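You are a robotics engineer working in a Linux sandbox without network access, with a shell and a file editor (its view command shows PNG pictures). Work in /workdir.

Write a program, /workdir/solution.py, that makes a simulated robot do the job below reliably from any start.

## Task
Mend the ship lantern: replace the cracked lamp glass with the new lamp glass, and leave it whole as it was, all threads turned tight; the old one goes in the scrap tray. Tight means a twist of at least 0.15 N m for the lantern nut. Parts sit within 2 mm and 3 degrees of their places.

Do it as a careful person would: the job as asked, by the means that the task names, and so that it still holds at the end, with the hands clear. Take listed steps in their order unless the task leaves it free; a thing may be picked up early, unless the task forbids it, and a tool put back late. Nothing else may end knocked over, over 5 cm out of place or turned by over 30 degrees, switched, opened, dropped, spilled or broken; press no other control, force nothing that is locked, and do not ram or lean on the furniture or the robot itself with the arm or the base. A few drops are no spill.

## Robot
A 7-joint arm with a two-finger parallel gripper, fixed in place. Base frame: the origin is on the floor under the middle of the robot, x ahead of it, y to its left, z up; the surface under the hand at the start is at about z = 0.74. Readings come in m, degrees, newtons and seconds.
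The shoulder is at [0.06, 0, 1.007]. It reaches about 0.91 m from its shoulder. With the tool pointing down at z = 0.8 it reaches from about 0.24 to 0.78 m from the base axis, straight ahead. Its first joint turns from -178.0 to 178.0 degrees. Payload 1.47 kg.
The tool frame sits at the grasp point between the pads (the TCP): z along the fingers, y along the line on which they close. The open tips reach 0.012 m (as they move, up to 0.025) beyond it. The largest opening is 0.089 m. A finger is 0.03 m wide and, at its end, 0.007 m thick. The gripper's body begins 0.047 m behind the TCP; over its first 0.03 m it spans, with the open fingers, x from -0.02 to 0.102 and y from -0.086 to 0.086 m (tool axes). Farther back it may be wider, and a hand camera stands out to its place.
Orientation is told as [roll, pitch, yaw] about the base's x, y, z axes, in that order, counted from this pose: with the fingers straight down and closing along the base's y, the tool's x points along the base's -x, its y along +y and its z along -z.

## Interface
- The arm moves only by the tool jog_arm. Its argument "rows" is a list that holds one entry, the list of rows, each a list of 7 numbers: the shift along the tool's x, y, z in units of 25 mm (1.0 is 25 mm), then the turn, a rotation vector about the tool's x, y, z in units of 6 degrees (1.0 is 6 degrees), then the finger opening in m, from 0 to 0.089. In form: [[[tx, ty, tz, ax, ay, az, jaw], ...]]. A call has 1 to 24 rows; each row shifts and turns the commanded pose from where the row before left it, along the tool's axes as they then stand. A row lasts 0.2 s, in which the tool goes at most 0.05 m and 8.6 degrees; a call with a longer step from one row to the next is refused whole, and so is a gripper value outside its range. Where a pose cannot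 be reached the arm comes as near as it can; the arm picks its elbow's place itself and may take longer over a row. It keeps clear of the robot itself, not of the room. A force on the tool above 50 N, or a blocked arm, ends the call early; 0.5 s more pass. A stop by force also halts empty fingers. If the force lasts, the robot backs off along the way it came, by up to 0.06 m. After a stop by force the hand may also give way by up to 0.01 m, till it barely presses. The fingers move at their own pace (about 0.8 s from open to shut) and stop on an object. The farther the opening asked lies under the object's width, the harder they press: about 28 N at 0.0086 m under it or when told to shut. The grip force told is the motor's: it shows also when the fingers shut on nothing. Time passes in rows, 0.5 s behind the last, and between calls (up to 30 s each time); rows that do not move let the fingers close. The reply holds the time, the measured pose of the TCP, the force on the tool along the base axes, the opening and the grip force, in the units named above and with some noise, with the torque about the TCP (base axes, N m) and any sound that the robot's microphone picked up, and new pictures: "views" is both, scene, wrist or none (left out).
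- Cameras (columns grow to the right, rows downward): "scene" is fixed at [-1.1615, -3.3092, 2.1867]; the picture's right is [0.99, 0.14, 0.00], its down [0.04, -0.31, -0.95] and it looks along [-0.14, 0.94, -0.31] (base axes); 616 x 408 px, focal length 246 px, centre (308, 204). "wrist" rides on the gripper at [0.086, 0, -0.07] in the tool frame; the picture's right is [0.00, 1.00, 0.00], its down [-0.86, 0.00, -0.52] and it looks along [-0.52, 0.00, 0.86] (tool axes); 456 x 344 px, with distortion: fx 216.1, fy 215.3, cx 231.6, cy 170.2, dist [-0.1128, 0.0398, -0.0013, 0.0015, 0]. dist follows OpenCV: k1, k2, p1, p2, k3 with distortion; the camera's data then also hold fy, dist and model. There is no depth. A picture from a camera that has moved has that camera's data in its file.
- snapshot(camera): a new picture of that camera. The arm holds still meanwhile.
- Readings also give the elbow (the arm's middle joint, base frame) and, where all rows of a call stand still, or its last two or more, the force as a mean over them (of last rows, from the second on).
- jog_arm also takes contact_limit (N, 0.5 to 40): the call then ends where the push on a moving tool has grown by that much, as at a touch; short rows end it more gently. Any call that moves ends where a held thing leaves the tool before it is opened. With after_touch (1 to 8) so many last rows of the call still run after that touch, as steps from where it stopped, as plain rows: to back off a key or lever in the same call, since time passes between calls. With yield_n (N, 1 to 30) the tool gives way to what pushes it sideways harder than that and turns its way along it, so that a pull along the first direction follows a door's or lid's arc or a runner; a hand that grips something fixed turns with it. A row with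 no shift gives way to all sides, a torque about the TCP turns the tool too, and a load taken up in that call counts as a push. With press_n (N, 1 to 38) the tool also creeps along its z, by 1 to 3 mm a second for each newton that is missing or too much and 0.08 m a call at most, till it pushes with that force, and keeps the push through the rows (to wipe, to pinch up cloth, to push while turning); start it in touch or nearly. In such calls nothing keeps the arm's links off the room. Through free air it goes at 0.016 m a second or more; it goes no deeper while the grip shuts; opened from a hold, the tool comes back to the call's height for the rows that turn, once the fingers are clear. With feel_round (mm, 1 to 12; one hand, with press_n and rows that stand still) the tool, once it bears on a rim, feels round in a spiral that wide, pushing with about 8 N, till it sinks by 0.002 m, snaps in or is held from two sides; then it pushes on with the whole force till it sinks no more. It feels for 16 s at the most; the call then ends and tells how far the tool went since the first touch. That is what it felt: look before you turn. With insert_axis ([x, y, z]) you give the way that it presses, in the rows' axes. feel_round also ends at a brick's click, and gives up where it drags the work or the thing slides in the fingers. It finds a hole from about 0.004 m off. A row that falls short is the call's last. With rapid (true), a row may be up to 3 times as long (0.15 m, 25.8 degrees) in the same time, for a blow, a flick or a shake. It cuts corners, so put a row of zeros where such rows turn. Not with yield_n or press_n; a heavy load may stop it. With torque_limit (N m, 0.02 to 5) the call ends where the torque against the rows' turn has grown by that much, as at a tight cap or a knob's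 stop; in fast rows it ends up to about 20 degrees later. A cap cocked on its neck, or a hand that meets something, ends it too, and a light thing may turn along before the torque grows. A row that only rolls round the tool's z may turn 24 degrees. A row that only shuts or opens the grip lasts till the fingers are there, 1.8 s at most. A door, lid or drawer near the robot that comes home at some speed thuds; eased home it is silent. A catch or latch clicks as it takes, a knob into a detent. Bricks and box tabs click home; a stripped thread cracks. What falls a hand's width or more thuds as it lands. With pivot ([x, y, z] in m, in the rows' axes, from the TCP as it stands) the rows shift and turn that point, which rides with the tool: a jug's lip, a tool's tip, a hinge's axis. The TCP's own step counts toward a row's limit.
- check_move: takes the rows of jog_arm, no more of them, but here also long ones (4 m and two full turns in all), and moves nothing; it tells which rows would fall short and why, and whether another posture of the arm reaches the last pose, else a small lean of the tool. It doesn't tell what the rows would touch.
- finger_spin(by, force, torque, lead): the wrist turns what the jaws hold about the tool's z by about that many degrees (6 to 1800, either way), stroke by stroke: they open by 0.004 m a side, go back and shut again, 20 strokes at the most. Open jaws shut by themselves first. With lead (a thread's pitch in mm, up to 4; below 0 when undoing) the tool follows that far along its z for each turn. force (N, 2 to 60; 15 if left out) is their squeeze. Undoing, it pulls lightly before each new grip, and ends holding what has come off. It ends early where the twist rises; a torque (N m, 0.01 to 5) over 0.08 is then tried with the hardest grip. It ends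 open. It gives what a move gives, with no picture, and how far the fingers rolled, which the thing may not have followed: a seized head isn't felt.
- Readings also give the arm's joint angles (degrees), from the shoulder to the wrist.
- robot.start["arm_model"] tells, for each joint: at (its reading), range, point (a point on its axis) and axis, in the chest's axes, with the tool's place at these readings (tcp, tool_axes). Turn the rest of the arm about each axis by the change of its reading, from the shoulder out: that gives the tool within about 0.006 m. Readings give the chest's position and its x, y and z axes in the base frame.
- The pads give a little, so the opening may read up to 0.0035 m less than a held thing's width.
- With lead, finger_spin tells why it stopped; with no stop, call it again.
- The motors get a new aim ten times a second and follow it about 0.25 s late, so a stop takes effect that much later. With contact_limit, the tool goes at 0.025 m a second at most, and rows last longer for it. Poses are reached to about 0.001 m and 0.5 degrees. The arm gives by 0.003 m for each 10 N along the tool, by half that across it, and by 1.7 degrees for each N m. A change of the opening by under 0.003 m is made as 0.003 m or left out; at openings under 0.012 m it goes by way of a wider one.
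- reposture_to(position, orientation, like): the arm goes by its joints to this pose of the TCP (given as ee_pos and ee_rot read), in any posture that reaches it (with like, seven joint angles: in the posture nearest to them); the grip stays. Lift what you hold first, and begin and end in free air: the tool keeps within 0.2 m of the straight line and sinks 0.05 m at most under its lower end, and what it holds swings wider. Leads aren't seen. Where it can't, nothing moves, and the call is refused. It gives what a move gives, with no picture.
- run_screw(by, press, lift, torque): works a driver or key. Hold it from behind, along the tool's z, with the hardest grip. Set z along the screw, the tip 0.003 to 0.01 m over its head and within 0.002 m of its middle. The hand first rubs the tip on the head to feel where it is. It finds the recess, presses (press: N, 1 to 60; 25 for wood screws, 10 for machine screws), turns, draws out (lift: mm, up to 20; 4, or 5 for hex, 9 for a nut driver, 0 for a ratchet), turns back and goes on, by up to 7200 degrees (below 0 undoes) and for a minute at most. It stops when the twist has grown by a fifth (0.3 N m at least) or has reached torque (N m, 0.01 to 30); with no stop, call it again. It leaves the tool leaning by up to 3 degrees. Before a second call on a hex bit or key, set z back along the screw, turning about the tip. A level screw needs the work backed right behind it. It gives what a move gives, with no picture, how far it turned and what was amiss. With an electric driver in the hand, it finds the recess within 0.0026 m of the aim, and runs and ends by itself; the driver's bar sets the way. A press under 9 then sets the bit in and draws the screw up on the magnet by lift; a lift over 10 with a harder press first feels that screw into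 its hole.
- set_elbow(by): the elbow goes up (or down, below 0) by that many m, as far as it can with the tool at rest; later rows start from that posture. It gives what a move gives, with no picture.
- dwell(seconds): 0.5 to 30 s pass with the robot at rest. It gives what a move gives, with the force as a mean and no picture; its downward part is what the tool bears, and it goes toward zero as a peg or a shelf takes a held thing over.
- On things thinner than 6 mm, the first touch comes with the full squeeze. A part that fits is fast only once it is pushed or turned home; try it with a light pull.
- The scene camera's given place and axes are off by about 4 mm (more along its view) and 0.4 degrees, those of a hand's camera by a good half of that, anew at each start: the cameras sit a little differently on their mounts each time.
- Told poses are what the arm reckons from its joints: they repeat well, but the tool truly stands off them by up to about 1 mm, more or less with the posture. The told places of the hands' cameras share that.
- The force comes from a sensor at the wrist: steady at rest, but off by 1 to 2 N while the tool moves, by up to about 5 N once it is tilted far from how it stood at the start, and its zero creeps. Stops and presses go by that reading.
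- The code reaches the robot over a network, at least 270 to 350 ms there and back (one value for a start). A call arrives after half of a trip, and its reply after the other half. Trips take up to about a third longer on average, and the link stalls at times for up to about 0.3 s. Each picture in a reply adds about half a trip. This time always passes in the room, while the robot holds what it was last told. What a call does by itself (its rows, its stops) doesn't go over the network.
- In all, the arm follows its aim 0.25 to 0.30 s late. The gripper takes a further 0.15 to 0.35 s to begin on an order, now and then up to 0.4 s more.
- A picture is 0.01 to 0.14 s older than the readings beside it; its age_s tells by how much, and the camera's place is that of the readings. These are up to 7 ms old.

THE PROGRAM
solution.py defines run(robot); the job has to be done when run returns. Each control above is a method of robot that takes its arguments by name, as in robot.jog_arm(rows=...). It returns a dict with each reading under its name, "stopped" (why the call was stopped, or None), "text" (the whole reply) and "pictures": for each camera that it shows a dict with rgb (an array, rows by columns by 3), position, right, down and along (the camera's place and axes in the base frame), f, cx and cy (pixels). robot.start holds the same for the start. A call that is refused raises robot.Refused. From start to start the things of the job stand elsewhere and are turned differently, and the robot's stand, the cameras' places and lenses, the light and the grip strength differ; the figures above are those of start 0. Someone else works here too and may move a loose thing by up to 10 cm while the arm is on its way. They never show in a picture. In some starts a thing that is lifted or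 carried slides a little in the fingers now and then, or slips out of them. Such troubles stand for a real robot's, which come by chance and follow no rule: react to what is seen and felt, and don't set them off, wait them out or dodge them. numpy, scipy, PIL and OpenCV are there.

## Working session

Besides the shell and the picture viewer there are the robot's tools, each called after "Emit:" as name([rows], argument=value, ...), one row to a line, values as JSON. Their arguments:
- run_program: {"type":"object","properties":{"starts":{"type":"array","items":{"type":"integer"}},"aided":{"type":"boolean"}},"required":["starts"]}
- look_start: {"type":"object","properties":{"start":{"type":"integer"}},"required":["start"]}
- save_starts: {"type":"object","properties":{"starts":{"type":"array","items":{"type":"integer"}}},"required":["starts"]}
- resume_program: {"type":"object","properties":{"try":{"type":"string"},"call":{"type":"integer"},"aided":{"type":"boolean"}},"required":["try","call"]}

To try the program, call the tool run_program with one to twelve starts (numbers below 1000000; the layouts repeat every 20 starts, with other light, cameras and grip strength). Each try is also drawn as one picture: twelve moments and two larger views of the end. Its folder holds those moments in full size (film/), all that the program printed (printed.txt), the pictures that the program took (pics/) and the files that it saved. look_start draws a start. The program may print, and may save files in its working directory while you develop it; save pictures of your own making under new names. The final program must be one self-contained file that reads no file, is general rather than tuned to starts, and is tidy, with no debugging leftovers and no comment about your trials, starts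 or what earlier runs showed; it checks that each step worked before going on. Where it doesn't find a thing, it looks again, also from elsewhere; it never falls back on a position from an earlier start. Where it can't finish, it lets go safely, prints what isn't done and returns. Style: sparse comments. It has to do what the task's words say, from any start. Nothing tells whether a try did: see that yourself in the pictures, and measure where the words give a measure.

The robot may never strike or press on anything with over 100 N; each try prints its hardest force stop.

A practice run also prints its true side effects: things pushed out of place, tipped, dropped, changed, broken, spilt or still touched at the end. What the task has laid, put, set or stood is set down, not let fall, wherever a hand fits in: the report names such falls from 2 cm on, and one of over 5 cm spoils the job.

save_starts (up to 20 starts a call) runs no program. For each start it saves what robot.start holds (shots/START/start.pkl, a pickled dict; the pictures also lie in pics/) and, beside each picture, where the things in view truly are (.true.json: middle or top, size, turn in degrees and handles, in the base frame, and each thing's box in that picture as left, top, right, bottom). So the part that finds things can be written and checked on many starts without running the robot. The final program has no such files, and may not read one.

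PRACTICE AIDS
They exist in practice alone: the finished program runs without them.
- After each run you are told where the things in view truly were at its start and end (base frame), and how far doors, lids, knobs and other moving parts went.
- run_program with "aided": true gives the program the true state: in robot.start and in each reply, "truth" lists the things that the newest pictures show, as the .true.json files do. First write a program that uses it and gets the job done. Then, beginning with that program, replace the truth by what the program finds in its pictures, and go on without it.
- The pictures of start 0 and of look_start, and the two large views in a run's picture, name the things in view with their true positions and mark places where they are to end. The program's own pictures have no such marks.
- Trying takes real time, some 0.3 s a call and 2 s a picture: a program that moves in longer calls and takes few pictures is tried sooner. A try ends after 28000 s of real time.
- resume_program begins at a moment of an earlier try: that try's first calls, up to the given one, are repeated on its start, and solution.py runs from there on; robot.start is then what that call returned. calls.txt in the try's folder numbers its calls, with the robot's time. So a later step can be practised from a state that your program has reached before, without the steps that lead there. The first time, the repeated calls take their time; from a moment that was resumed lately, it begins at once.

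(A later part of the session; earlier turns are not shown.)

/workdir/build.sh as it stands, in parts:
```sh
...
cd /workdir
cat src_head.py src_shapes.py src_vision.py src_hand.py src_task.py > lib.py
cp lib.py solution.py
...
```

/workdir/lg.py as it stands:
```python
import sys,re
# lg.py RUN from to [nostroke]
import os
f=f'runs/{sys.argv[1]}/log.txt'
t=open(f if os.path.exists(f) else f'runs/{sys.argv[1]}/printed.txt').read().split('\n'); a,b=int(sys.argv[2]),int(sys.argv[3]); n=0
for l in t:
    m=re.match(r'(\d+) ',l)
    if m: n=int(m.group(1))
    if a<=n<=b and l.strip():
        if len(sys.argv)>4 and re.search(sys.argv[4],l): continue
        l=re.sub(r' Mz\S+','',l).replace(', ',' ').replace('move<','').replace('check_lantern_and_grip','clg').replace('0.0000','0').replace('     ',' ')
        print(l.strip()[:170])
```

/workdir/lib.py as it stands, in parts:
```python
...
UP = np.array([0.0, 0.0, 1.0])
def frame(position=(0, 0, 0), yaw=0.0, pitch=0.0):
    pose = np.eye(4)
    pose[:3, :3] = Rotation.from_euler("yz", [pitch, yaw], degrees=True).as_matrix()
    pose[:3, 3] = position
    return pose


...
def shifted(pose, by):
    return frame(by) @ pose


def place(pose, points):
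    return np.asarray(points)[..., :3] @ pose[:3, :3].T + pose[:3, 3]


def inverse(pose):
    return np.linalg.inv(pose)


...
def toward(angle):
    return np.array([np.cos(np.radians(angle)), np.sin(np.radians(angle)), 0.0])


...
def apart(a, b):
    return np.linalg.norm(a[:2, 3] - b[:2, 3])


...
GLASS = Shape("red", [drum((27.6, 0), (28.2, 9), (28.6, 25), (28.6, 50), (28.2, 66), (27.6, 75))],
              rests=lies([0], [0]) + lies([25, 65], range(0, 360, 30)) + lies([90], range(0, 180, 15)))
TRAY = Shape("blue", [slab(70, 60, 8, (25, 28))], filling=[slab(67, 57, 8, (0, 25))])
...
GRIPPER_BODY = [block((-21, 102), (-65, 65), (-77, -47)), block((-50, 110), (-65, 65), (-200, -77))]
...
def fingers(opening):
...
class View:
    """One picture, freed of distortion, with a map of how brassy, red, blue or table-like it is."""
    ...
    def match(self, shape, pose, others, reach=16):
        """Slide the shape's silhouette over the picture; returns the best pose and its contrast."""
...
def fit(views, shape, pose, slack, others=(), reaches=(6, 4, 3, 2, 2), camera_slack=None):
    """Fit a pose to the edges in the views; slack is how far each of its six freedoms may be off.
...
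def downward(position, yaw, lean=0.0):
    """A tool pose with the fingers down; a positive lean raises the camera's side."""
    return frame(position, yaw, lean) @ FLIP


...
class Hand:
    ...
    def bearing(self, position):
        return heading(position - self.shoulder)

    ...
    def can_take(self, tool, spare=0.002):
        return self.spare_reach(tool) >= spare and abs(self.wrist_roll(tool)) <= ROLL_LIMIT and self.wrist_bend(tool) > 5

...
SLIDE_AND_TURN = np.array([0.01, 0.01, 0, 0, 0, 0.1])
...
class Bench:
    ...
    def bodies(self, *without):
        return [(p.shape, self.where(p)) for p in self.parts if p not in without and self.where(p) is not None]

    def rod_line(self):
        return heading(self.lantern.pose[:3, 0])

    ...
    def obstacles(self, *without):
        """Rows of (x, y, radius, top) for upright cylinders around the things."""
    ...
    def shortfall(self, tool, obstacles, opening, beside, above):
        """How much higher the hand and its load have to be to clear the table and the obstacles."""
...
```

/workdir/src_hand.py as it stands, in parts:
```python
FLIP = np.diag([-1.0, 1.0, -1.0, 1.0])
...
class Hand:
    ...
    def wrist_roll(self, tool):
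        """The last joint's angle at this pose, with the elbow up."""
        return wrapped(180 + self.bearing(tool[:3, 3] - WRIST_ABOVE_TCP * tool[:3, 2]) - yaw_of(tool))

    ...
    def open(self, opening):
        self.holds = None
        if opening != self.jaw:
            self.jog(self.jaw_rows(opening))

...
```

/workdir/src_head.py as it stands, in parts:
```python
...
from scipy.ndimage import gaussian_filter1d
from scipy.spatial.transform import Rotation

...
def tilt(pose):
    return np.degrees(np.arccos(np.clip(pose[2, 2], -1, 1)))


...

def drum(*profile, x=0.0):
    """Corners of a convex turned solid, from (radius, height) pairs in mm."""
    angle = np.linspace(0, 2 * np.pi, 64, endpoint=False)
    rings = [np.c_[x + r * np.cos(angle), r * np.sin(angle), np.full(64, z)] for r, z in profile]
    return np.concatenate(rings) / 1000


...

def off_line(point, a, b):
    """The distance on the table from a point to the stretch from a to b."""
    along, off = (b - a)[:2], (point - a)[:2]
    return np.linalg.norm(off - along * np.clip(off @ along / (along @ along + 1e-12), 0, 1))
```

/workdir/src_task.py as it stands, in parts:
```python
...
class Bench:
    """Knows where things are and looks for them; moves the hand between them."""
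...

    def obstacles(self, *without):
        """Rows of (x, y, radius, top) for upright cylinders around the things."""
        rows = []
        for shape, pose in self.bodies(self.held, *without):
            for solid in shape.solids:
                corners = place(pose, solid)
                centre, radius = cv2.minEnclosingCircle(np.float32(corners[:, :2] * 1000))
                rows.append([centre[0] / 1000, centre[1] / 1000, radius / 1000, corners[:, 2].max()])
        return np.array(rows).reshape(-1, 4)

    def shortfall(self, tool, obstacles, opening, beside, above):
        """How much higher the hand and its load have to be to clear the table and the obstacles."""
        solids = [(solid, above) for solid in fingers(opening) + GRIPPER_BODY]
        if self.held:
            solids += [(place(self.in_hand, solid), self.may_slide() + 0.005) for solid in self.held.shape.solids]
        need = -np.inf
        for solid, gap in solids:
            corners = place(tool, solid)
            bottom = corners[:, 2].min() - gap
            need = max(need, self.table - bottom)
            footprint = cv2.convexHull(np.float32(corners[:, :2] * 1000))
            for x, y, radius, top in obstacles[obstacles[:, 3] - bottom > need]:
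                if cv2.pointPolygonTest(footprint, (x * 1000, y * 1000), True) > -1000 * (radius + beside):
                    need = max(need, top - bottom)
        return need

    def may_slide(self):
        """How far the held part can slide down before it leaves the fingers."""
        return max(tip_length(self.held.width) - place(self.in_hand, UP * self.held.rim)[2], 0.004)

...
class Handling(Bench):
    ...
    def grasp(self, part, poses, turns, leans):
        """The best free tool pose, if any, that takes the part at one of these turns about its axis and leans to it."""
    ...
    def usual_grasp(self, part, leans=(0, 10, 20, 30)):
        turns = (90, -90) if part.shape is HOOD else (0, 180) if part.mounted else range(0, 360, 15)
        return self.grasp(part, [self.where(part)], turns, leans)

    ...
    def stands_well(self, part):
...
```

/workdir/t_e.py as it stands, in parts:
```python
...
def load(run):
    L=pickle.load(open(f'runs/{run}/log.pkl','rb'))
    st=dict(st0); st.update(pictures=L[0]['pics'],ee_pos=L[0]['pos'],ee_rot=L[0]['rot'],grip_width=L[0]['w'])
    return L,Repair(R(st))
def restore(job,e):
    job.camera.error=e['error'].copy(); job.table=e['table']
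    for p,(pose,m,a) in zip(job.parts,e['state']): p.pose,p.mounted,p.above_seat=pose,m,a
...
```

View /workdir/my/a.png

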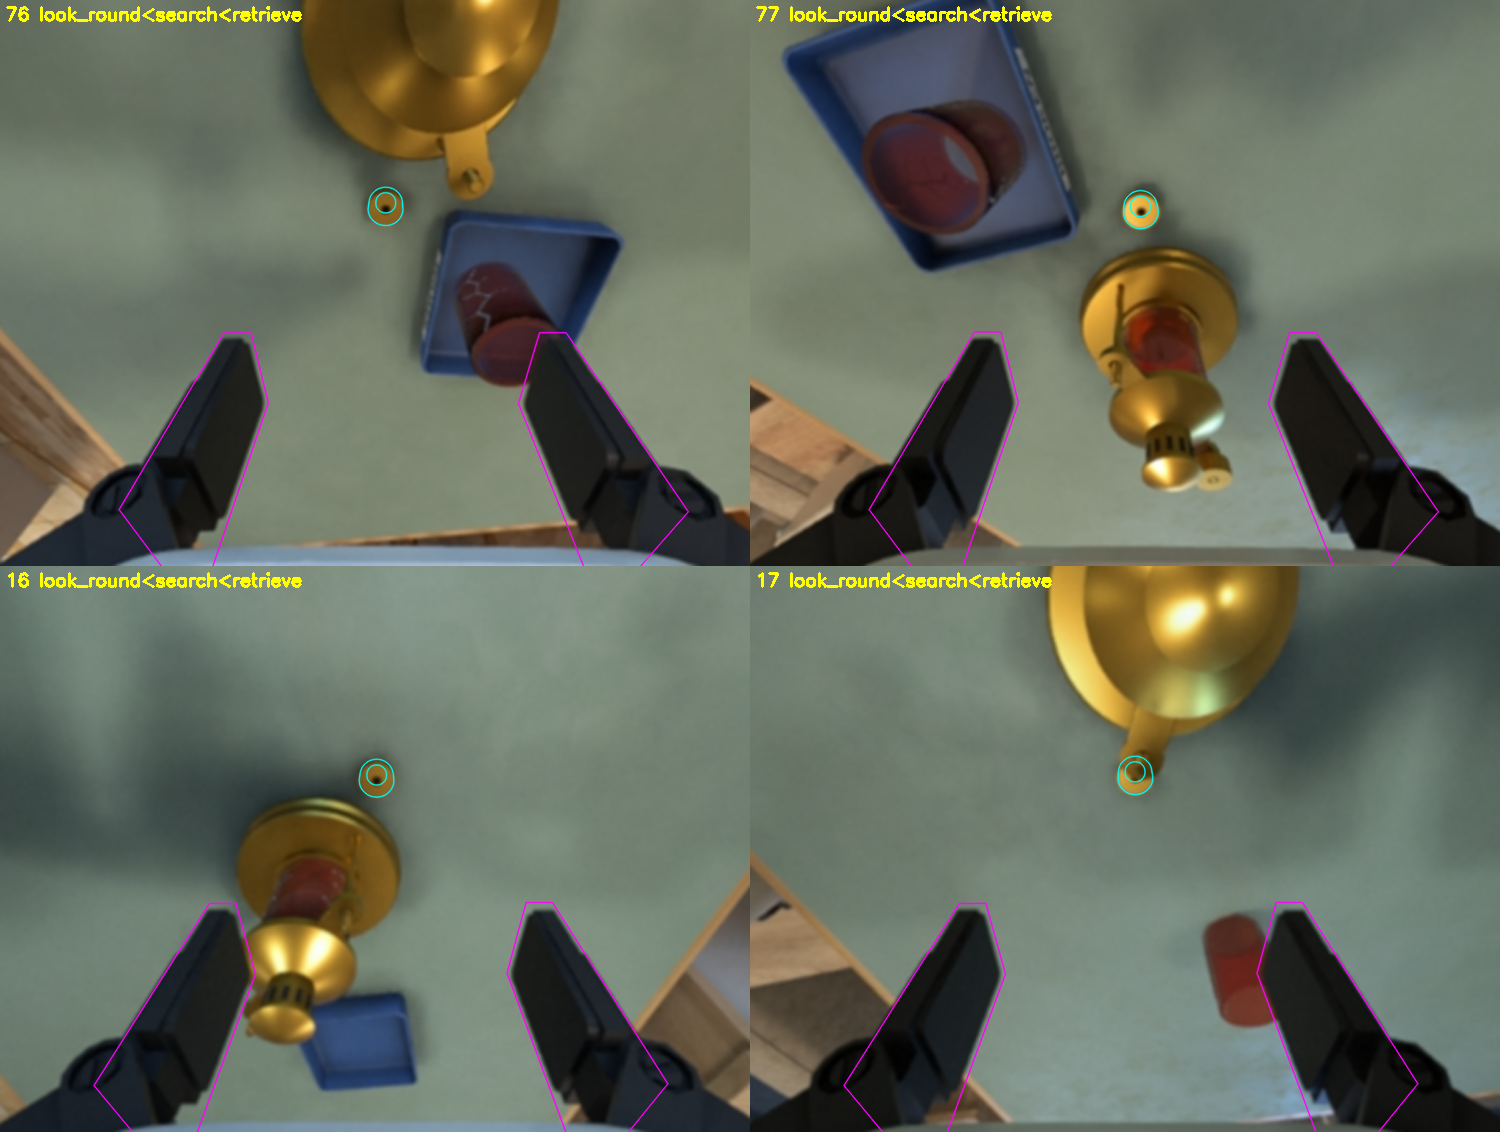

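```bash
cd /workdir && cat > t_g.py <<'EOF'
import sys,time
from t_e import *
from scipy.spatial import ConvexHull
def relief(job,*without):
    cell=0.003
    H=np.zeros((400,400),np.float32); o=job.lantern.pose[:2,3]-0.6
    sol=[place(pose,s) for shape,pose in job.bodies(job.held,*without) for s in shape.solids]
    for c in sorted(sol,key=lambda c:c[:,2].max()):
        cv2.fillConvexPoly(H,cv2.convexHull(np.int32((c[:,:2]-o)/cell*8)),float(c[:,2].max()),shift=3)
    r,c=np.nonzero(H)
    return np.c_[c*cell+o[0],r*cell+o[1],H[r,c]]
PL={}
def planes(op):
    if op not in PL: PL[op]=[np.unique(ConvexHull(s).equations.round(6),axis=0) for s in fingers(op)+GRIPPER_BODY]
    return PL[op]
def short(job,tool,pts,op,beside,above):
    need=job.table+above-place(tool,np.concatenate(fingers(op)+GRIPPER_BODY))[:,2].min()
    pts=pts[np.linalg.norm(pts[:,:2]-tool[:2,3],axis=1)<0.25]
    loc=place(inverse(tool),pts); down=-tool[2,:3]; who=-1
    for k,P in enumerate(planes(op)):
        d=loc@P[:,:3].T+P[:,3]-beside; rate=P[:,:3]@down+1e-9
        t=-d/rate
        hi=t[:,rate>0].min(axis=1); lo=t[:,rate<0].max(axis=1)
        ok=hi>lo
        if ok.any() and hi[ok].max()>need: need=hi[ok].max(); who=k
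    return need,who
def best(job,part,exact):
    pts=relief(job,part); obst=job.obstacles(part); res=[]
    pose=frame(part.pose[:3,3]*(1,1,0)+UP*job.table)
    for lean in range(-40,41,10):
        for turn in range(0,360,15):
            tool=pose@downward(UP*part.grip,turn,lean)@frame(-UP*part.behind)
            if not job.hand.can_take(shifted(tool,UP*0.02)): continue
            n,w=short(job,tool,pts,part.opening,0.003,0.001) if exact else (job.shortfall(tool,obst,part.opening,0.004,0.001),0)
            res.append((round(n*1000,1),lean,turn,w))
    return sorted(res)
if __name__=='__main__':
  for run,i in (('021_start2',77),('021_start9',17)):
    L,job=load(run); e=L[i]['examine']; restore(job,e); part=job.parts[e['me']]
    print(run,np.round(part.pose[:3,3],3),np.round(job.lantern.pose[:3,3],3),job.rod_line())
    for ex in (0,1):
        t=time.time(); r=best(job,part,ex); print(ex,len(r),round(time.time()-t,2),r[:8])
    c=job.lantern.pose[:3,3]
    for rad in (0.047,0.08,0.09,0.10,0.115):
        out=[[],[]]
        for a in range(0,360,30):
            part.pose=frame(c+toward(job.hand.bearing(c)+a)*rad)
            if rad<0.06: continue
            for ex in (0,1): out[ex].append(int(min([x[0] for x in best(job,part,ex)] or [99])))
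        print(rad,out)
EOF
python3 t_g.py
```

```text
021_start2 [ 0.324 -0.583  0.74 ] [ 0.413 -0.543  0.74 ] 49.5379854708304
0 144 0.06 [(np.float64(24.9), 0, 0, 0), (np.float64(24.9), 0, 15, 0), (np.float64(24.9), 0, 30, 0), (np.float64(24.9), 0, 45, 0), (np.float64(27.6), -10, 0, 0), (np.float64(27.6), -10, 15, 0), (np.float64(27.6), -10, 30, 0), (np.float64(27.6), -10, 345, 0)]
1 144 0.17 [(np.float64(-0.4), -10, 0, -1), (np.float64(-0.4), -10, 15, -1), (np.float64(-0.4), -10, 345, -1), (np.float64(0.0), 0, 0, 7), (np.float64(2.2), -20, 0, -1), (np.float64(2.2), -20, 15, -1), (np.float64(2.2), -20, 330, -1), (np.float64(2.2), -20, 345, -1)]
0.047 [[], []]
0.08 [[65, 20, 20, 25, 25, 20, 25, 20, 20, 28, 28, 20], [53, 14, 15, 17, 10, 11, 17, 13, 6, 18, 30, 15]]
0.09 [[50, 50, 13, 2, 2, 2, 10, -2, 2, 24, 24, 50], [24, 20, 7, 2, 2, 0, 2, -3, 0, 22, 26, 24]]
0.1 [[50, 50, -2, 0, 0, -2, -2, -2, -2, 24, 24, 50], [24, 5, -3, 0, 0, -3, 0, -3, -3, 18, 26, 24]]
0.115 [[22, 22, -3, 0, 0, -3, -2, -3, -3, 24, 24, 27], [0, 0, -3, -3, 0, -3, -3, -3, -3, 19, 26, 0]]
021_start9 [ 0.511 -0.535  0.741] [ 0.423 -0.567  0.741] 13.074899680987377
0 114 0.04 [(np.float64(13.0), 0, 180, 0), (np.float64(13.0), 0, 195, 0), (np.float64(13.0), 0, 210, 0), (np.float64(13.0), 0, 225, 0), (np.float64(13.5), -20, 210, 0), (np.float64(13.5), -20, 225, 0), (np.float64(18.6), -10, 195, 0), (np.float64(18.6), -10, 210, 0)]
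1 114 0.08 [(np.float64(-0.4), -10, 195, -1), (np.float64(-0.4), -10, 210, -1), (np.float64(2.2), -20, 210, -1), (np.float64(2.2), -20, 225, -1), (np.float64(3.9), -10, 225, 0), (np.float64(6.2), 40, 45, -1), (np.float64(6.2), 40, 60, -1), (np.float64(10.6), 40, 75, 3)]
0.047 [[], []]
0.08 [[65, 65, 28, 25, 13, 12, 22, 13, 12, 13, 13, 65], [53, 53, 30, 10, 6, 11, 17, 13, 6, 16, 15, 37]]
0.09 [[50, 50, 65, 13, 0, -2, 10, 0, 2, 2, 27, 50], [31, 25, 46, 0, 0, -3, 2, 0, 0, 0, 16, 24]]
0.1 [[63, 50, 38, 0, -2, -2, 0, -2, 0, 0, 32, 50], [65, 24, 4, 0, -3, -3, 0, 0, 0, 0, 2, 24]]
0.115 [[63, 63, 23, -3, -3, -3, -2, -3, -3, -3, 23, 57], [37, 37, 2, -3, -3, -3, -3, -3, -3, -3, 0, 2]]
```

```bash
cd /workdir && cp -r src_*.py old/ 2>/dev/null; mkdir -p v2 && cp src_*.py v2/ && python3 - <<'EOF'
s=open('src_task.py').read()
a=s.index('    def obstacles(self, *without):'); b=s.index('    def may_slide(self):')
s=s[:a]+'''    def obstacles(self, *without):
        """Points on a grid over the things, each as high as what stands there."""
        cell, origin = 0.003, self.hand.shoulder[:2] - 1.2
        relief = np.zeros((800, 800), np.float32)
        solids = [place(pose, solid) for shape, pose in self.bodies(self.held, *without) for solid in shape.solids]
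        for solid in sorted(solids, key=lambda corners: corners[:, 2].max()):
            footprint = cv2.convexHull(np.int32((solid[:, :2] - origin) / cell * 8))
            cv2.fillConvexPoly(relief, footprint, float(solid[:, 2].max()), shift=3)
        rows, columns = np.nonzero(relief)
        return np.c_[np.c_[columns, rows] * cell + origin, relief[rows, columns]]

    def shortfall(self, tool, obstacles, opening, beside, above):
        """How much higher the hand and its load have to be to clear the table and the obstacles."""
        solids = [(solid, above) for solid in fingers(opening) + GRIPPER_BODY]
        if self.held:
            solids += [(place(self.in_hand, solid), self.may_slide() + 0.005) for solid in self.held.shape.solids]
        need = -np.inf
        for solid, gap in solids:
            corners = place(tool, solid) - UP * gap
            low, high = corners.min(axis=0), corners.max(axis=0)
            need = max(need, self.table - low[2])
            near = obstacles[obstacles[:, 2] - low[2] > need]
            near = near[np.all((near[:, :2] > low[:2] - beside) & (near[:, :2] < high[:2] + beside), axis=1)]
            if len(near):
                need = max(need, rise_to_clear(corners, near, beside))
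        return need

'''+s[b:]
open('src_task.py','w').write(s)
s=open('src_head.py').read()
s=s.replace('from scipy.spatial.transform','from scipy.spatial import ConvexHull\nfrom scipy.spatial.transform')
a=s.index('def drum('); b=s.index('def off_line(')
solids=s[a:b].rstrip()+'\n'
s=s[:a]+s[b:].rstrip()+'''


def rise_to_clear(solid, points, beside):
    """How far a convex solid, widened on all sides, has to rise for all points to lie under it or beside it."""
    faces = ConvexHull(solid).equations
    upward = faces[:, 2] + 1e-9
    rises = (points @ faces[:, :3].T + faces[:, 3] - beside * np.hypot(faces[:, 0], faces[:, 1])) / upward
    enters, leaves = rises[:, upward > 0].max(axis=1), rises[:, upward < 0].min(axis=1)
    return leaves[leaves > enters].max(initial=-np.inf)


'''+solids+'\n'
open('src_head.py','w').write(s)
EOF
./build.sh; cat > t_g2.py <<'EOF'
import time,importlib.util,subprocess
from t_e import *
subprocess.run('cat v2/src_head.py v2/src_shapes.py v2/src_vision.py v2/src_hand.py v2/src_task.py > libv2.py',shell=True)
import libv2
for run,i in (('021_start2',77),('021_start9',17)):
    L,job=load(run); e=L[i]['examine']; restore(job,e); part=job.parts[e['me']]
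    t=time.time(); print(job.stands_well(part),time.time()-t); T=job.usual_grasp(part); print(T is not None and (tilt(T@FLIP),job.hand.wrist_roll(T)))
    t=time.time(); T=job.grasp(part,[part.pose],range(0,360,15),range(-100,181,10)); print(time.time()-t,T is not None and (tilt(T@FLIP),job.hand.wrist_roll(T)))
    # compare old and new along random poses, with loads
    rng=np.random.default_rng(0)
    for held in (None,job.new,job.hood,job.nuts[0]):
        job.held=held
        if held: job.in_hand=inverse(downward(UP*(held.grip+held.behind),0))
        ob=job.obstacles(); ob2=libv2.Bench.obstacles(job); d=[];tt=0
        for k in range(200):
            T=downward(job.lantern.pose[:3,3]+np.r_[rng.uniform(-.2,.2,2),0.1],rng.uniform(0,360))
            t=time.time(); a=job.shortfall(T,ob,0.05,0.01,0.012); tt+=time.time()-t
            d.append(a-libv2.Bench.shortfall(job,T,ob2,0.05,0.01,0.012))
        d=np.array(d)*1000; print(held and held.name,'ms',round(tt*5,2),'same',np.mean(abs(d)<1),'lower',np.mean(d<-1),'higher',np.mean(d>1),d.min().round(),d.max().round())
    job.held=None
EOF
python3 t_g2.py; python3 lg.py 021_start19 105 135 | cut -c1-200; python3 ov.py 021_start19 27 1 30,30,486,374
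```

```text
True 0.03772687911987305
(np.float64(8.537736462515939e-07), np.float64(114.34142094358242))
0.0546109676361084 (np.float64(8.537736462515939e-07), np.float64(114.34142094358242))
None ms 0.9 same 0.775 lower 0.195 higher 0.03 -64.0 39.0
new glass ms 2.01 same 0.92 lower 0.065 higher 0.015 -80.0 14.0
hood ms 2.6 same 0.92 lower 0.055 higher 0.025 -28.0 36.0
nut ms 1.34 same 0.775 lower 0.205 higher 0.02 -67.0 14.0
False 0.1337125301361084
False
0.09173941612243652 (np.float64(10.000000000000012), np.float64(-61.502337511738006))
None ms 1.01 same 0.79 lower 0.195 higher 0.015 -64.0 30.0
new glass ms 2.02 same 0.96 lower 0.03 higher 0.01 -80.0 9.0
hood ms 2.68 same 0.945 lower 0.03 higher 0.025 -27.0 75.0
nut ms 1.42 same 0.79 lower 0.195 higher 0.015 -67.0 24.0
105 PIC 20 pick_up<remove_hood [0.4295 -0.5263 0.9258] w0.0521 F[-0.5 0.2 -0.5]
fit measure<pick_up<remove_hood n1 r66 (0.4287 -0.5263 0.7399 y36.9 t0.0) d(-0.3 -0.3 0.0) share 0.89
106 282s take<pick_up<remove_hood [0.4284 -0.5267 0.9186] [-0.1 -0.3 127.1] F[-0.6 0.1 -0.4] w0.0521/0 J[-63 38 11 72 -7 71 2]
107 284s feel_down<take<pick_up [0.4291 -0.5264 0.8862] [-0.1 -0.3 127.1] F[-0.7 0.1 -0.2] w0.0521/0 J[-63 39 11 75 -7 66 2]
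108 286s grip<take<pick_up [0.4291 -0.5263 0.8864] [-0.2 -0.3 127.1] F[-0.5 0.1 0.0] w0.0317/27 J[-63 39 11 75 -7 66 2]
109 288s rise<take<pick_up [0.4289 -0.5265 0.9083] [-0.1 -0.3 127.2] F[-0.7 0.2 -2.0] w0.0317/27 J[-62 38 11 73 -7 70 2]
110 PIC 21 pick_up<remove_hood [0.4286 -0.5266 0.9082] w0.0317 F[-0.4 0.2 -2.1]
TRUE hood[0.429 -0.526 0.881] y-143 t1
fit check_grip<pick_up<remove_hood n1 r62 (0.4282 -0.5262 0.8545 y37.2 t0.2) d(0.1 0.5 -0.2) share 0.96
fit check_grip<pick_up<remove_hood n1 r62 (0.4281 -0.5262 0.8545 y37.2 t0.1) d(-0.0 0.0 0.0) share 0.95
inhand [-0.3  0.2 53.7] tilt 0.4
111 295s travel<carry_over<park [0.1201 -0.4948 0.8181] [-0.1 -0.3 97.2] F[-0.3 -0.2 -2.0] w0.0317/26 J[-82 18 -1 121 0 42 -1]
112 296s travel<carry_over<park [0.1102 -0.4941 0.8175] [-0.1 -0.3 96.2] F[-0.6 0.0 -1.9] w0.0317/27 J[-83 17 -1 121 1 42 -1]
113 300s feel_down<set_down<park [0.1107 -0.4941 0.7936] [-0.1 -0.4 96.2] F[-0.7 -0.1 -1.9] w0.0317/26 J[-85 20 1 122 0 38 0] TOUCH
114 302s open<let_go<set_down [0.1106 -0.4941 0.7934] [-0.1 -0.3 96.2] F[-0.5 -0.3 -0.2] w0.0523/0 J[-85 20 1 122 0 38 0]
115 304s rise<set_down<park [0.1107 -0.4946 0.8292] [-0.1 -0.2 96.2] F[-0.4 0.2 -0.6] w0.0523/0 J[-85 16 1 121 0 43 0]
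116 PIC 22 put_aside<remove_hood [0.1107 -0.4946 0.8288] w0.0523 F[-0.5 0.0 -0.7]
TRUE hood[0.111 -0.493 0.767] y-174 t0
fit measure<put_aside<remove_hood n1 r62 (0.1105 -0.4928 0.7399 y6.1 t0.0) d(-0.0 0.6 0.0) share 0.73
117 307s open<survey_views<find [0.1107 -0.4946 0.8288] [-0.1 -0.3 96.2] F[-0.3 0.0 -0.6] w0.0888/0 J[-85 16 1 121 0 43 0]
118 310s travel<survey_views<find [0.2142 -0.5394 1.0704] [0.2 26.9 106.2] F[-0.8 0.2 -0.3] w0.0888/0 J[-77 -4 2 114 0 43 0]
119 PIC 23 survey_views<find<scrap [0.2139 -0.5394 1.0699] w0.0888 F[-0.6 0.3 -0.3]
fit spot<find<scrap n1 r89 (0.2470 -0.6572 0.7399 y62.6 t0.0) d(-1.3 2.6 0.0) share 0.65
120 314s travel<sight_lantern<scrap [0.4287 -0.5267 0.9157] [0.1 0.0 126.7] F[-0.9 -0.1 0.1] w0.0888/0 J[-63 38 12 73 -8 70 3]
121 PIC 24 sight_lantern<scrap [0.4289 -0.5268 0.9141] w0.0888 F[-0.6 0.1 -0.3]
fit measure<sight_lantern<scrap n1 r66 (0.4289 -0.5261 0.7399 y37.2 t0.0) d(0.2 0.2 0.0) share 0.91
122 317s open<pick_up<scrap [0.4289 -0.5268 0.9141] [0.0 -0.1 127.2] F[-0.5 0.0 -0.2] w0.0761/0 J[-64 38 13 73 -8 70 2]
123 320s travel<pick_up<scrap [0.4291 -0.527 0.8759] [0.0 -0.2 37.3] F[-0.2 0.1 0.6] w0.0761/0 J[-53 39 -3 77 2 64 86]
124 PIC 25 pick_up<scrap [0.4291 -0.5265 0.8746] w0.0761 F[-0.5 0.1 -0.3]
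fit measure<pick_up<scrap n1 r66 (0.4289 -0.5259 0.7399 y37.0 t0.0) d(-0.0 0.2 0.0) share 0.86
125 323s take<pick_up<scrap [0.4292 -0.5257 0.8673] [0.2 -0.2 37.4] F[-0.6 0.3 -0.1] w0.0761/0 J[-53 40 -3 77 2 63 86]
126 325s feel_down<take<pick_up [0.4292 -0.5257 0.835] [0.2 -0.2 37.4] F[-0.4 0.0 -0.1] w0.0761/0 J[-53 42 -3 79 3 59 86]
127 326s grip<take<pick_up [0.4292 -0.5256 0.835] [0.2 -0.2 37.4] F[-0.7 0.1 -0.1] w0.0559/28 J[-53 42 -3 79 3 59 86]
128 328s rise<take<pick_up [0.4291 -0.5259 0.8511] [0.2 -0.2 37.4] F[-0.4 0.0 -1.3] w0.0559/28 J[-52 40 -4 78 3 61 86]
129 PIC 26 pick_up<scrap [0.429 -0.5258 0.8506] w0.0559 F[-0.3 0.0 -1.3]
TRUE cracked[0.429 -0.526 0.817] y-144 t0
fit check_grip<pick_up<scrap n1 r29 (0.4282 -0.5262 0.7790 y37.4 t0.5) d(-0.5 -0.1 -0.5) share 0.90
fit check_grip<pick_up<scrap n1 r29 (0.4283 -0.5261 0.7791 y37.4 t0.0) d(0.1 0.1 0.1) share 0.89
inhand [ 1.  -0.  71.5] tilt 0.3
130 335s travel<carry_over<scrap [0.271 -0.5942 0.8699] [0.1 -0.2 89.5] F[-0.4 0.2 -1.6] w0.0559/28 J[-71 37 1 82 0 62 20]
131 337s travel<carry_over<scrap [0.2445 -0.6479 0.846] [0.2 -0.3 105.7] F[-0.3 0.1 -1.2] w0.0559/28 J[-75 49 2 65 -2 66 1]
132 PIC 27 scrap [0.2446 -0.6475 0.8467] w0.0559 F[-0.3 0.1 -1.0]
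TRUE cracked[0.245 -0.648 0.813] y-75 t0
the tray is not where it was; trying again
133 340s rise<get_clear [0.2444 -0.6472 0.867] [0.2 -0.3 105.7] F[-0.6 0.0 -1.4] w0.0559/28 J[-75 47 2 64 -2 69 1]
134 345s travel<carry_over<park [0.2678 -0.3468 0.8428] [0.0 -0.2 120.8] F[-0.6 0.4 -1.2] w0.0559/28 J[-69 -1 10 140 0 40 0]
135 349s feel_down<set_down<park [0.268 -0.347 0.8111] [0.0 -0.2 120.8] F[-0.4 0.1 0.4] w0.0559/28 J[-68 4 9 142 -1 35 1] TOUCH
```

View /workdir/my/a.png

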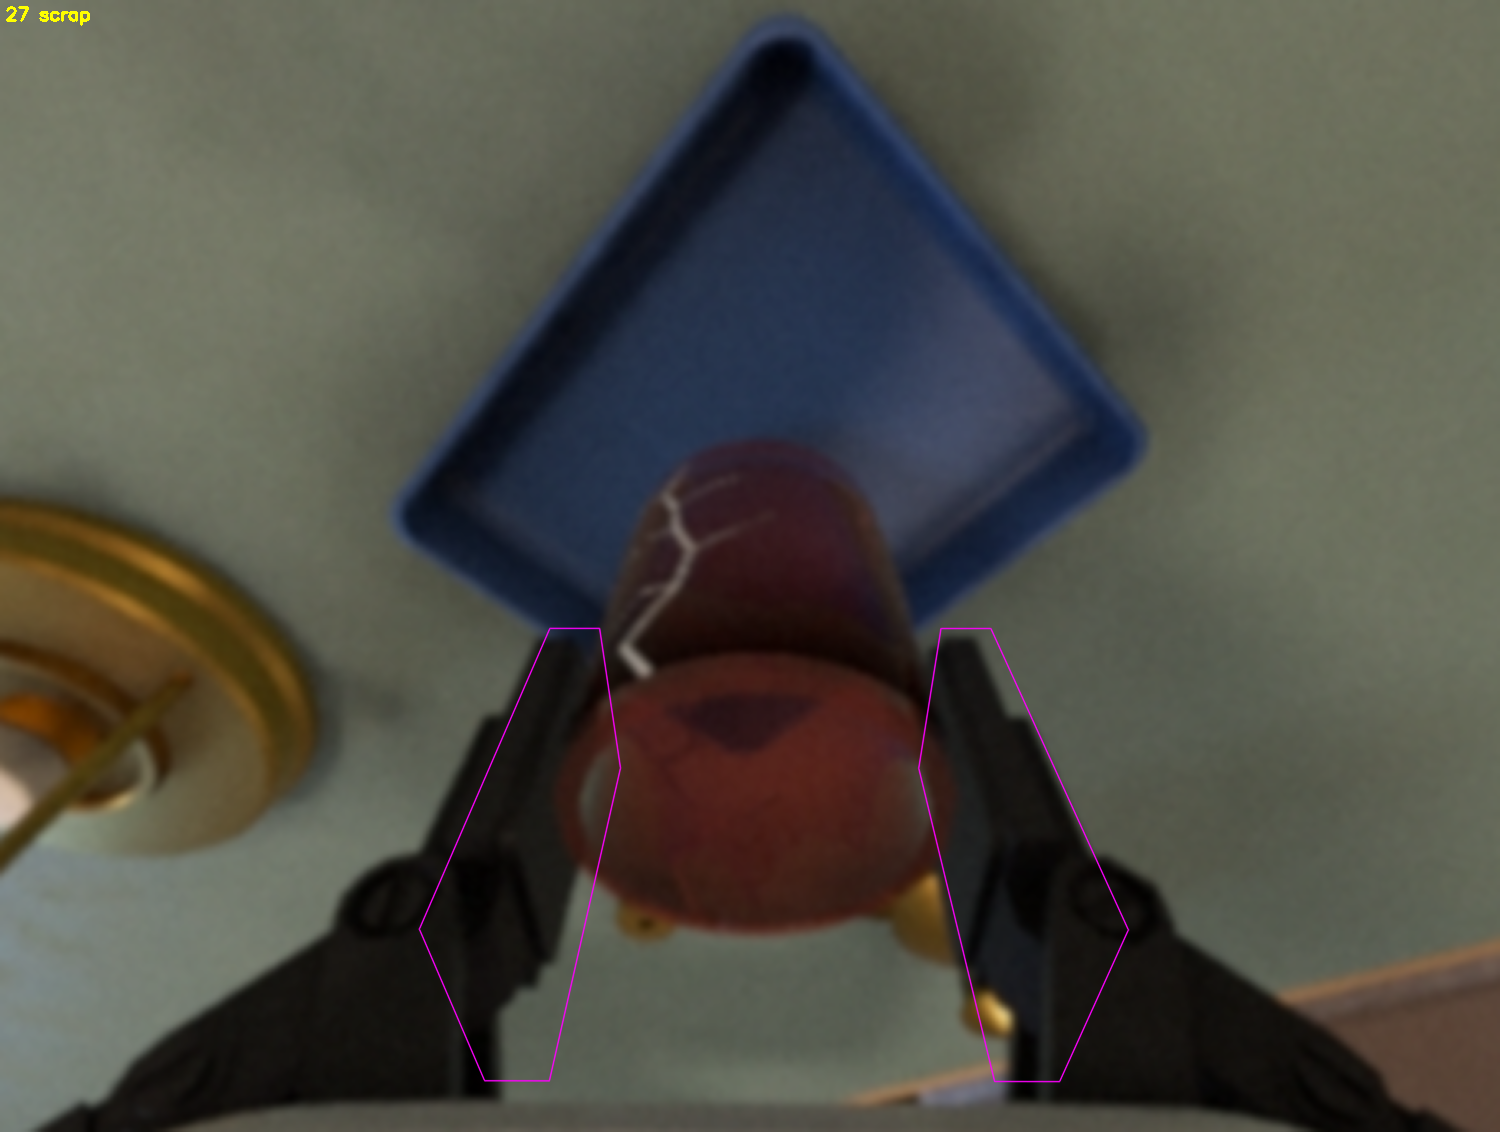

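```bash
cd /workdir && cat > t_tray.py <<'EOF'
import glob,os
from t_e import *
for f in sorted(glob.glob('runs/0[12][0-9]_start*/log.pkl')):
    run=f.split('/')[1]
    if run[:3] not in('018','021'): continue
    L,job=load(run); tray=g=None
    for i,l in enumerate(L):
        if l['tag'].startswith('scrap') or l['tag']=='measure<scrap':
            if tray is not None and g is not None and l['w']<0.06:
                v=View(job.camera,l['pics']['wrist'],tool(l),l['w'])
                pose,c=v.match(TRAY,tray,[(GLASS,tool(l)@g)])
                tr=[t for k in L[:i+1] for t in k.get('truth') or [] if 'tray' in t['name']][-1]
                p2,s2=fit([v],TRAY,pose,SLIDE_AND_TURN,[(GLASS,tool(l)@g)])
                tc=np.array(tr['centre'])[:2]
                print(run,i,'contrast %.2f apart %.1f'%(c,1000*apart(pose,tray)),'err survey %.1f match %.1f fit %.1f share %.2f'%(*[1000*np.linalg.norm(p[:2,3]-tc) for p in (tray,pose,p2)],s2))
        for s,p,e in l.get('fits',[]):
            job.camera.error=e
            r=np.linalg.norm(np.concatenate(s)[:,:2],axis=1).max()
            if 0.085<r<0.092: tray=p
            if 0.028<r<0.029 and 'scrap' in l['tag']: g=inverse(tool(l))@p
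EOF
python3 t_tray.py
```

```text
018_start0 23 contrast 0.90 apart 3.7 err survey 2.2 match 1.6 fit 0.9 share 0.66
018_start0 34 contrast 0.92 apart 4.6 err survey 2.3 match 2.4 fit 1.0 share 0.67
018_start0 45 contrast 0.89 apart 4.6 err survey 2.3 match 2.4 fit 0.9 share 0.66
018_start0 56 contrast 0.91 apart 4.6 err survey 2.5 match 2.3 fit 0.9 share 0.67
018_start11 23 contrast 0.89 apart 3.9 err survey 2.9 match 1.2 fit 0.7 share 0.72
018_start12 23 contrast 0.85 apart 3.8 err survey 2.8 match 1.0 fit 0.3 share 0.66
018_start13 23 contrast 0.87 apart 2.8 err survey 2.4 match 0.5 fit 0.2 share 0.73
018_start14 23 contrast 0.92 apart 5.1 err survey 2.6 match 3.0 fit 1.4 share 0.66
018_start17 28 contrast 0.92 apart 6.2 err survey 5.5 match 1.5 fit 0.4 share 0.59
018_start17 44 contrast 0.90 apart 7.0 err survey 5.7 match 2.3 fit 0.6 share 0.56
018_start17 51 contrast 0.91 apart 6.2 err survey 5.3 match 1.9 fit 0.7 share 0.61
018_start17 58 contrast 0.92 apart 6.2 err survey 5.0 match 1.8 fit 0.3 share 0.59
018_start18 23 contrast 0.91 apart 2.7 err survey 1.2 match 1.5 fit 0.2 share 0.63
018_start24 23 contrast 0.87 apart 5.1 err survey 3.6 match 2.3 fit 1.5 share 0.64
018_start24 30 contrast 0.89 apart 5.1 err survey 3.5 match 2.4 fit 1.3 share 0.64
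018_start24 37 contrast 0.88 apart 5.1 err survey 3.5 match 2.4 fit 1.6 share 0.63
018_start24 44 contrast 0.88 apart 5.1 err survey 3.7 match 2.5 fit 1.6 share 0.62
018_start3 23 contrast 0.89 apart 3.6 err survey 2.4 match 1.2 fit 0.3 share 0.73
018_start6 23 contrast 0.87 apart 2.8 err survey 2.0 match 1.3 fit 1.1 share 0.63
018_start7 23 contrast 0.90 apart 4.1 err survey 3.0 match 1.1 fit 0.8 share 0.71
018_start9 23 contrast 0.89 apart 2.7 err survey 2.9 match 0.6 fit 1.0 share 0.54
018_start9 31 contrast 0.88 apart 3.7 err survey 3.1 match 0.6 fit 0.8 share 0.54
018_start9 38 contrast 0.87 apart 2.7 err survey 2.6 match 0.8 fit 0.6 share 0.54
018_start9 45 contrast 0.88 apart 2.7 err survey 2.7 match 0.6 fit 1.0 share 0.56
021_start0 35 contrast 0.89 apart 4.5 err survey 2.7 match 1.9 fit 1.0 share 0.66
021_start1 37 contrast 0.91 apart 2.9 err survey 2.9 match 0.0 fit 1.2 share 0.63
021_start10 23 contrast 0.86 apart 5.5 err survey 3.5 match 2.2 fit 0.8 share 0.67
021_start15 49 contrast 0.88 apart 2.8 err survey 2.9 match 1.0 fit 1.1 share 0.72
021_start16 32 contrast 0.89 apart 3.7 err survey 3.3 match 0.7 fit 0.9 share 0.72
021_start17 34 contrast 0.92 apart 6.3 err survey 4.7 match 2.2 fit 0.8 share 0.59
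021_start19 27 contrast 0.83 apart 12.5 err survey 3.4 match 15.4 fit 14.2 share 0.58
021_start19 34 contrast 0.86 apart 3.6 err survey 2.7 match 1.6 fit 1.0 share 0.65
021_start2 29 contrast 0.93 apart 4.5 err survey 2.9 match 1.6 fit 0.5 share 0.76
021_start24 35 contrast 0.84 apart 5.9 err survey 3.3 match 3.5 fit 1.9 share 0.65
021_start5 38 contrast 0.88 apart 3.6 err survey 2.9 match 1.1 fit 1.0 share 0.69
021_start8 39 contrast 0.84 apart 2.9 err survey 2.6 match 0.3 fit 1.9 share 0.71
```

```bash
cd /workdir && grep -n -i "tray" runs/021_start19/log.txt | cut -c1-260; python3 lg.py 021_start19 128 150 | cut -c1-170; ls runs/021_start19; python3 ov.py 021_start19 23,27,30,34 2 30,30,486,374
```

```text
1:     TRUE ship lantern[0.428, -0.52, 0.799] y-149 t0; new[0.596, -0.292, 0.777] y30 t0; hood[0.428, -0.52, 0.86] y-149 t0; nut[0.473, -0.492, 0.851] y-149 t0; nut[0.383, -0.547, 0.851] y-149 t0; cracked[0.428, -0.52, 0.801] y-149 t0; scrap tray[0.249, -0.66,
187:the tray is not where it was; trying again
128 328s rise<take<pick_up [0.4291 -0.5259 0.8511] [0.2 -0.2 37.4] F[-0.4 0.0 -1.3] w0.0559/28 J[-52 40 -4 78 3 61 86]
129 PIC 26 pick_up<scrap [0.429 -0.5258 0.8506] w0.0559 F[-0.3 0.0 -1.3]
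TRUE cracked[0.429 -0.526 0.817] y-144 t0
fit check_grip<pick_up<scrap n1 r29 (0.4282 -0.5262 0.7790 y37.4 t0.5) d(-0.5 -0.1 -0.5) share 0.90
fit check_grip<pick_up<scrap n1 r29 (0.4283 -0.5261 0.7791 y37.4 t0.0) d(0.1 0.1 0.1) share 0.89
inhand [ 1.  -0.  71.5] tilt 0.3
130 335s travel<carry_over<scrap [0.271 -0.5942 0.8699] [0.1 -0.2 89.5] F[-0.4 0.2 -1.6] w0.0559/28 J[-71 37 1 82 0 62 20]
131 337s travel<carry_over<scrap [0.2445 -0.6479 0.846] [0.2 -0.3 105.7] F[-0.3 0.1 -1.2] w0.0559/28 J[-75 49 2 65 -2 66 1]
132 PIC 27 scrap [0.2446 -0.6475 0.8467] w0.0559 F[-0.3 0.1 -1.0]
TRUE cracked[0.245 -0.648 0.813] y-75 t0
the tray is not where it was; trying again
133 340s rise<get_clear [0.2444 -0.6472 0.867] [0.2 -0.3 105.7] F[-0.6 0.0 -1.4] w0.0559/28 J[-75 47 2 64 -2 69 1]
134 345s travel<carry_over<park [0.2678 -0.3468 0.8428] [0.0 -0.2 120.8] F[-0.6 0.4 -1.2] w0.0559/28 J[-69 -1 10 140 0 40 0]
135 349s feel_down<set_down<park [0.268 -0.347 0.8111] [0.0 -0.2 120.8] F[-0.4 0.1 0.4] w0.0559/28 J[-68 4 9 142 -1 35 1] TOUCH
136 351s open<let_go<set_down [0.268 -0.347 0.8111] [0.0 -0.2 120.8] F[-0.4 -0.1 -0.1] w0.0763/0 J[-68 4 9 142 -1 35 1]
137 353s rise<set_down<park [0.2679 -0.347 0.8466] [0.0 -0.1 120.8] F[-0.6 0.0 -0.1] w0.0763/0 J[-68 -1 9 140 0 41 0]
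138 354s open<survey_views<search [0.2679 -0.347 0.8463] [0.0 -0.2 121.0] F[-0.5 -0.1 -0.3] w0.0888/0 J[-68 -1 9 140 0 41 0]
139 357s travel<survey_views<search [0.3484 -0.4804 1.0698] [0.1 26.8 121.0] F[-0.3 0.2 -0.2] w0.0888/0 J[-65 -4 6 114 0 43 0]
140 PIC 28 survey_views<search<retrieve [0.3481 -0.4803 1.0699] w0.0888 F[-0.3 0.3 0.0]
TRUE cracked[0.269 -0.348 0.777] y-60 t0
141 362s travel<look_round<search [0.2626 -0.3374 0.9093] [0.0 0.1 -138.7] F[-0.3 0.2 0.0] w0.0888/0 J[-64 -10 4 138 1 52 -101]
142 PIC 29 look_round<search<retrieve [0.2626 -0.3373 0.91] w0.0888 F[-0.2 0.1 0.0]
143 366s roll_to<look_round<search [0.2625 -0.3373 0.9097] [-0.1 -0.1 20.9] F[-0.6 0.1 -0.2] w0.0888/0 J[-80 -11 20 138 5 52 96]
144 PIC 30 look_round<search<retrieve [0.2625 -0.3374 0.9095] w0.0888 F[-0.5 0.1 0.0]
EXAM pic 30 cracked glass (array([ 0.269 -0.348  0.777]) 1) true ([0.269 -0.348 0.777] 0)
145 373s travel<survey_views<find [0.2129 -0.5396 1.0701] [0.1 27.2 106.1] F[-0.4 0.4 0.2] w0.0888/0 J[-80 -4 5 114 1 42 -1]
146 PIC 31 survey_views<find<scrap [0.2133 -0.5395 1.0698] w0.0888 F[-0.4 0.4 -0.1]
fit spot<find<scrap n1 r89 (0.2472 -0.6579 0.7399 y62.3 t0.0) d(-0.4 2.3 0.0) share 0.68
147 376s open<pick_up<scrap [0.2133 -0.5395 1.0699] [0.1 27.2 106.0] F[-0.4 0.2 0.0] w0.0761/0 J[-80 -4 5 114 0 42 0]
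148 378s travel<pick_up<scrap [0.2687 -0.3476 0.8509] [-0.2 -0.1 120.1] F[-0.4 0.2 -0.1] w0.0761/0 J[-75 -2 16 140 1 42 0]
149 PIC 32 pick_up<scrap [0.2687 -0.3475 0.8509] w0.0761 F[-0.4 0.3 -0.1]
fit measure<pick_up<scrap n1 r29 (0.2684 -0.3480 0.7399 y-0.0 t0.0) d(-0.7 -0.5 0.0) share 0.68
150 381s take<pick_up<scrap [0.2682 -0.3483 0.843] [-0.2 0.0 120.1] F[-0.3 0.2 -0.1] w0.0761/0 J[-75 -1 16 140 1 40 0]
calls.txt
film
film.png
log.pkl
log.txt
pics
printed.txt
solution.py
```

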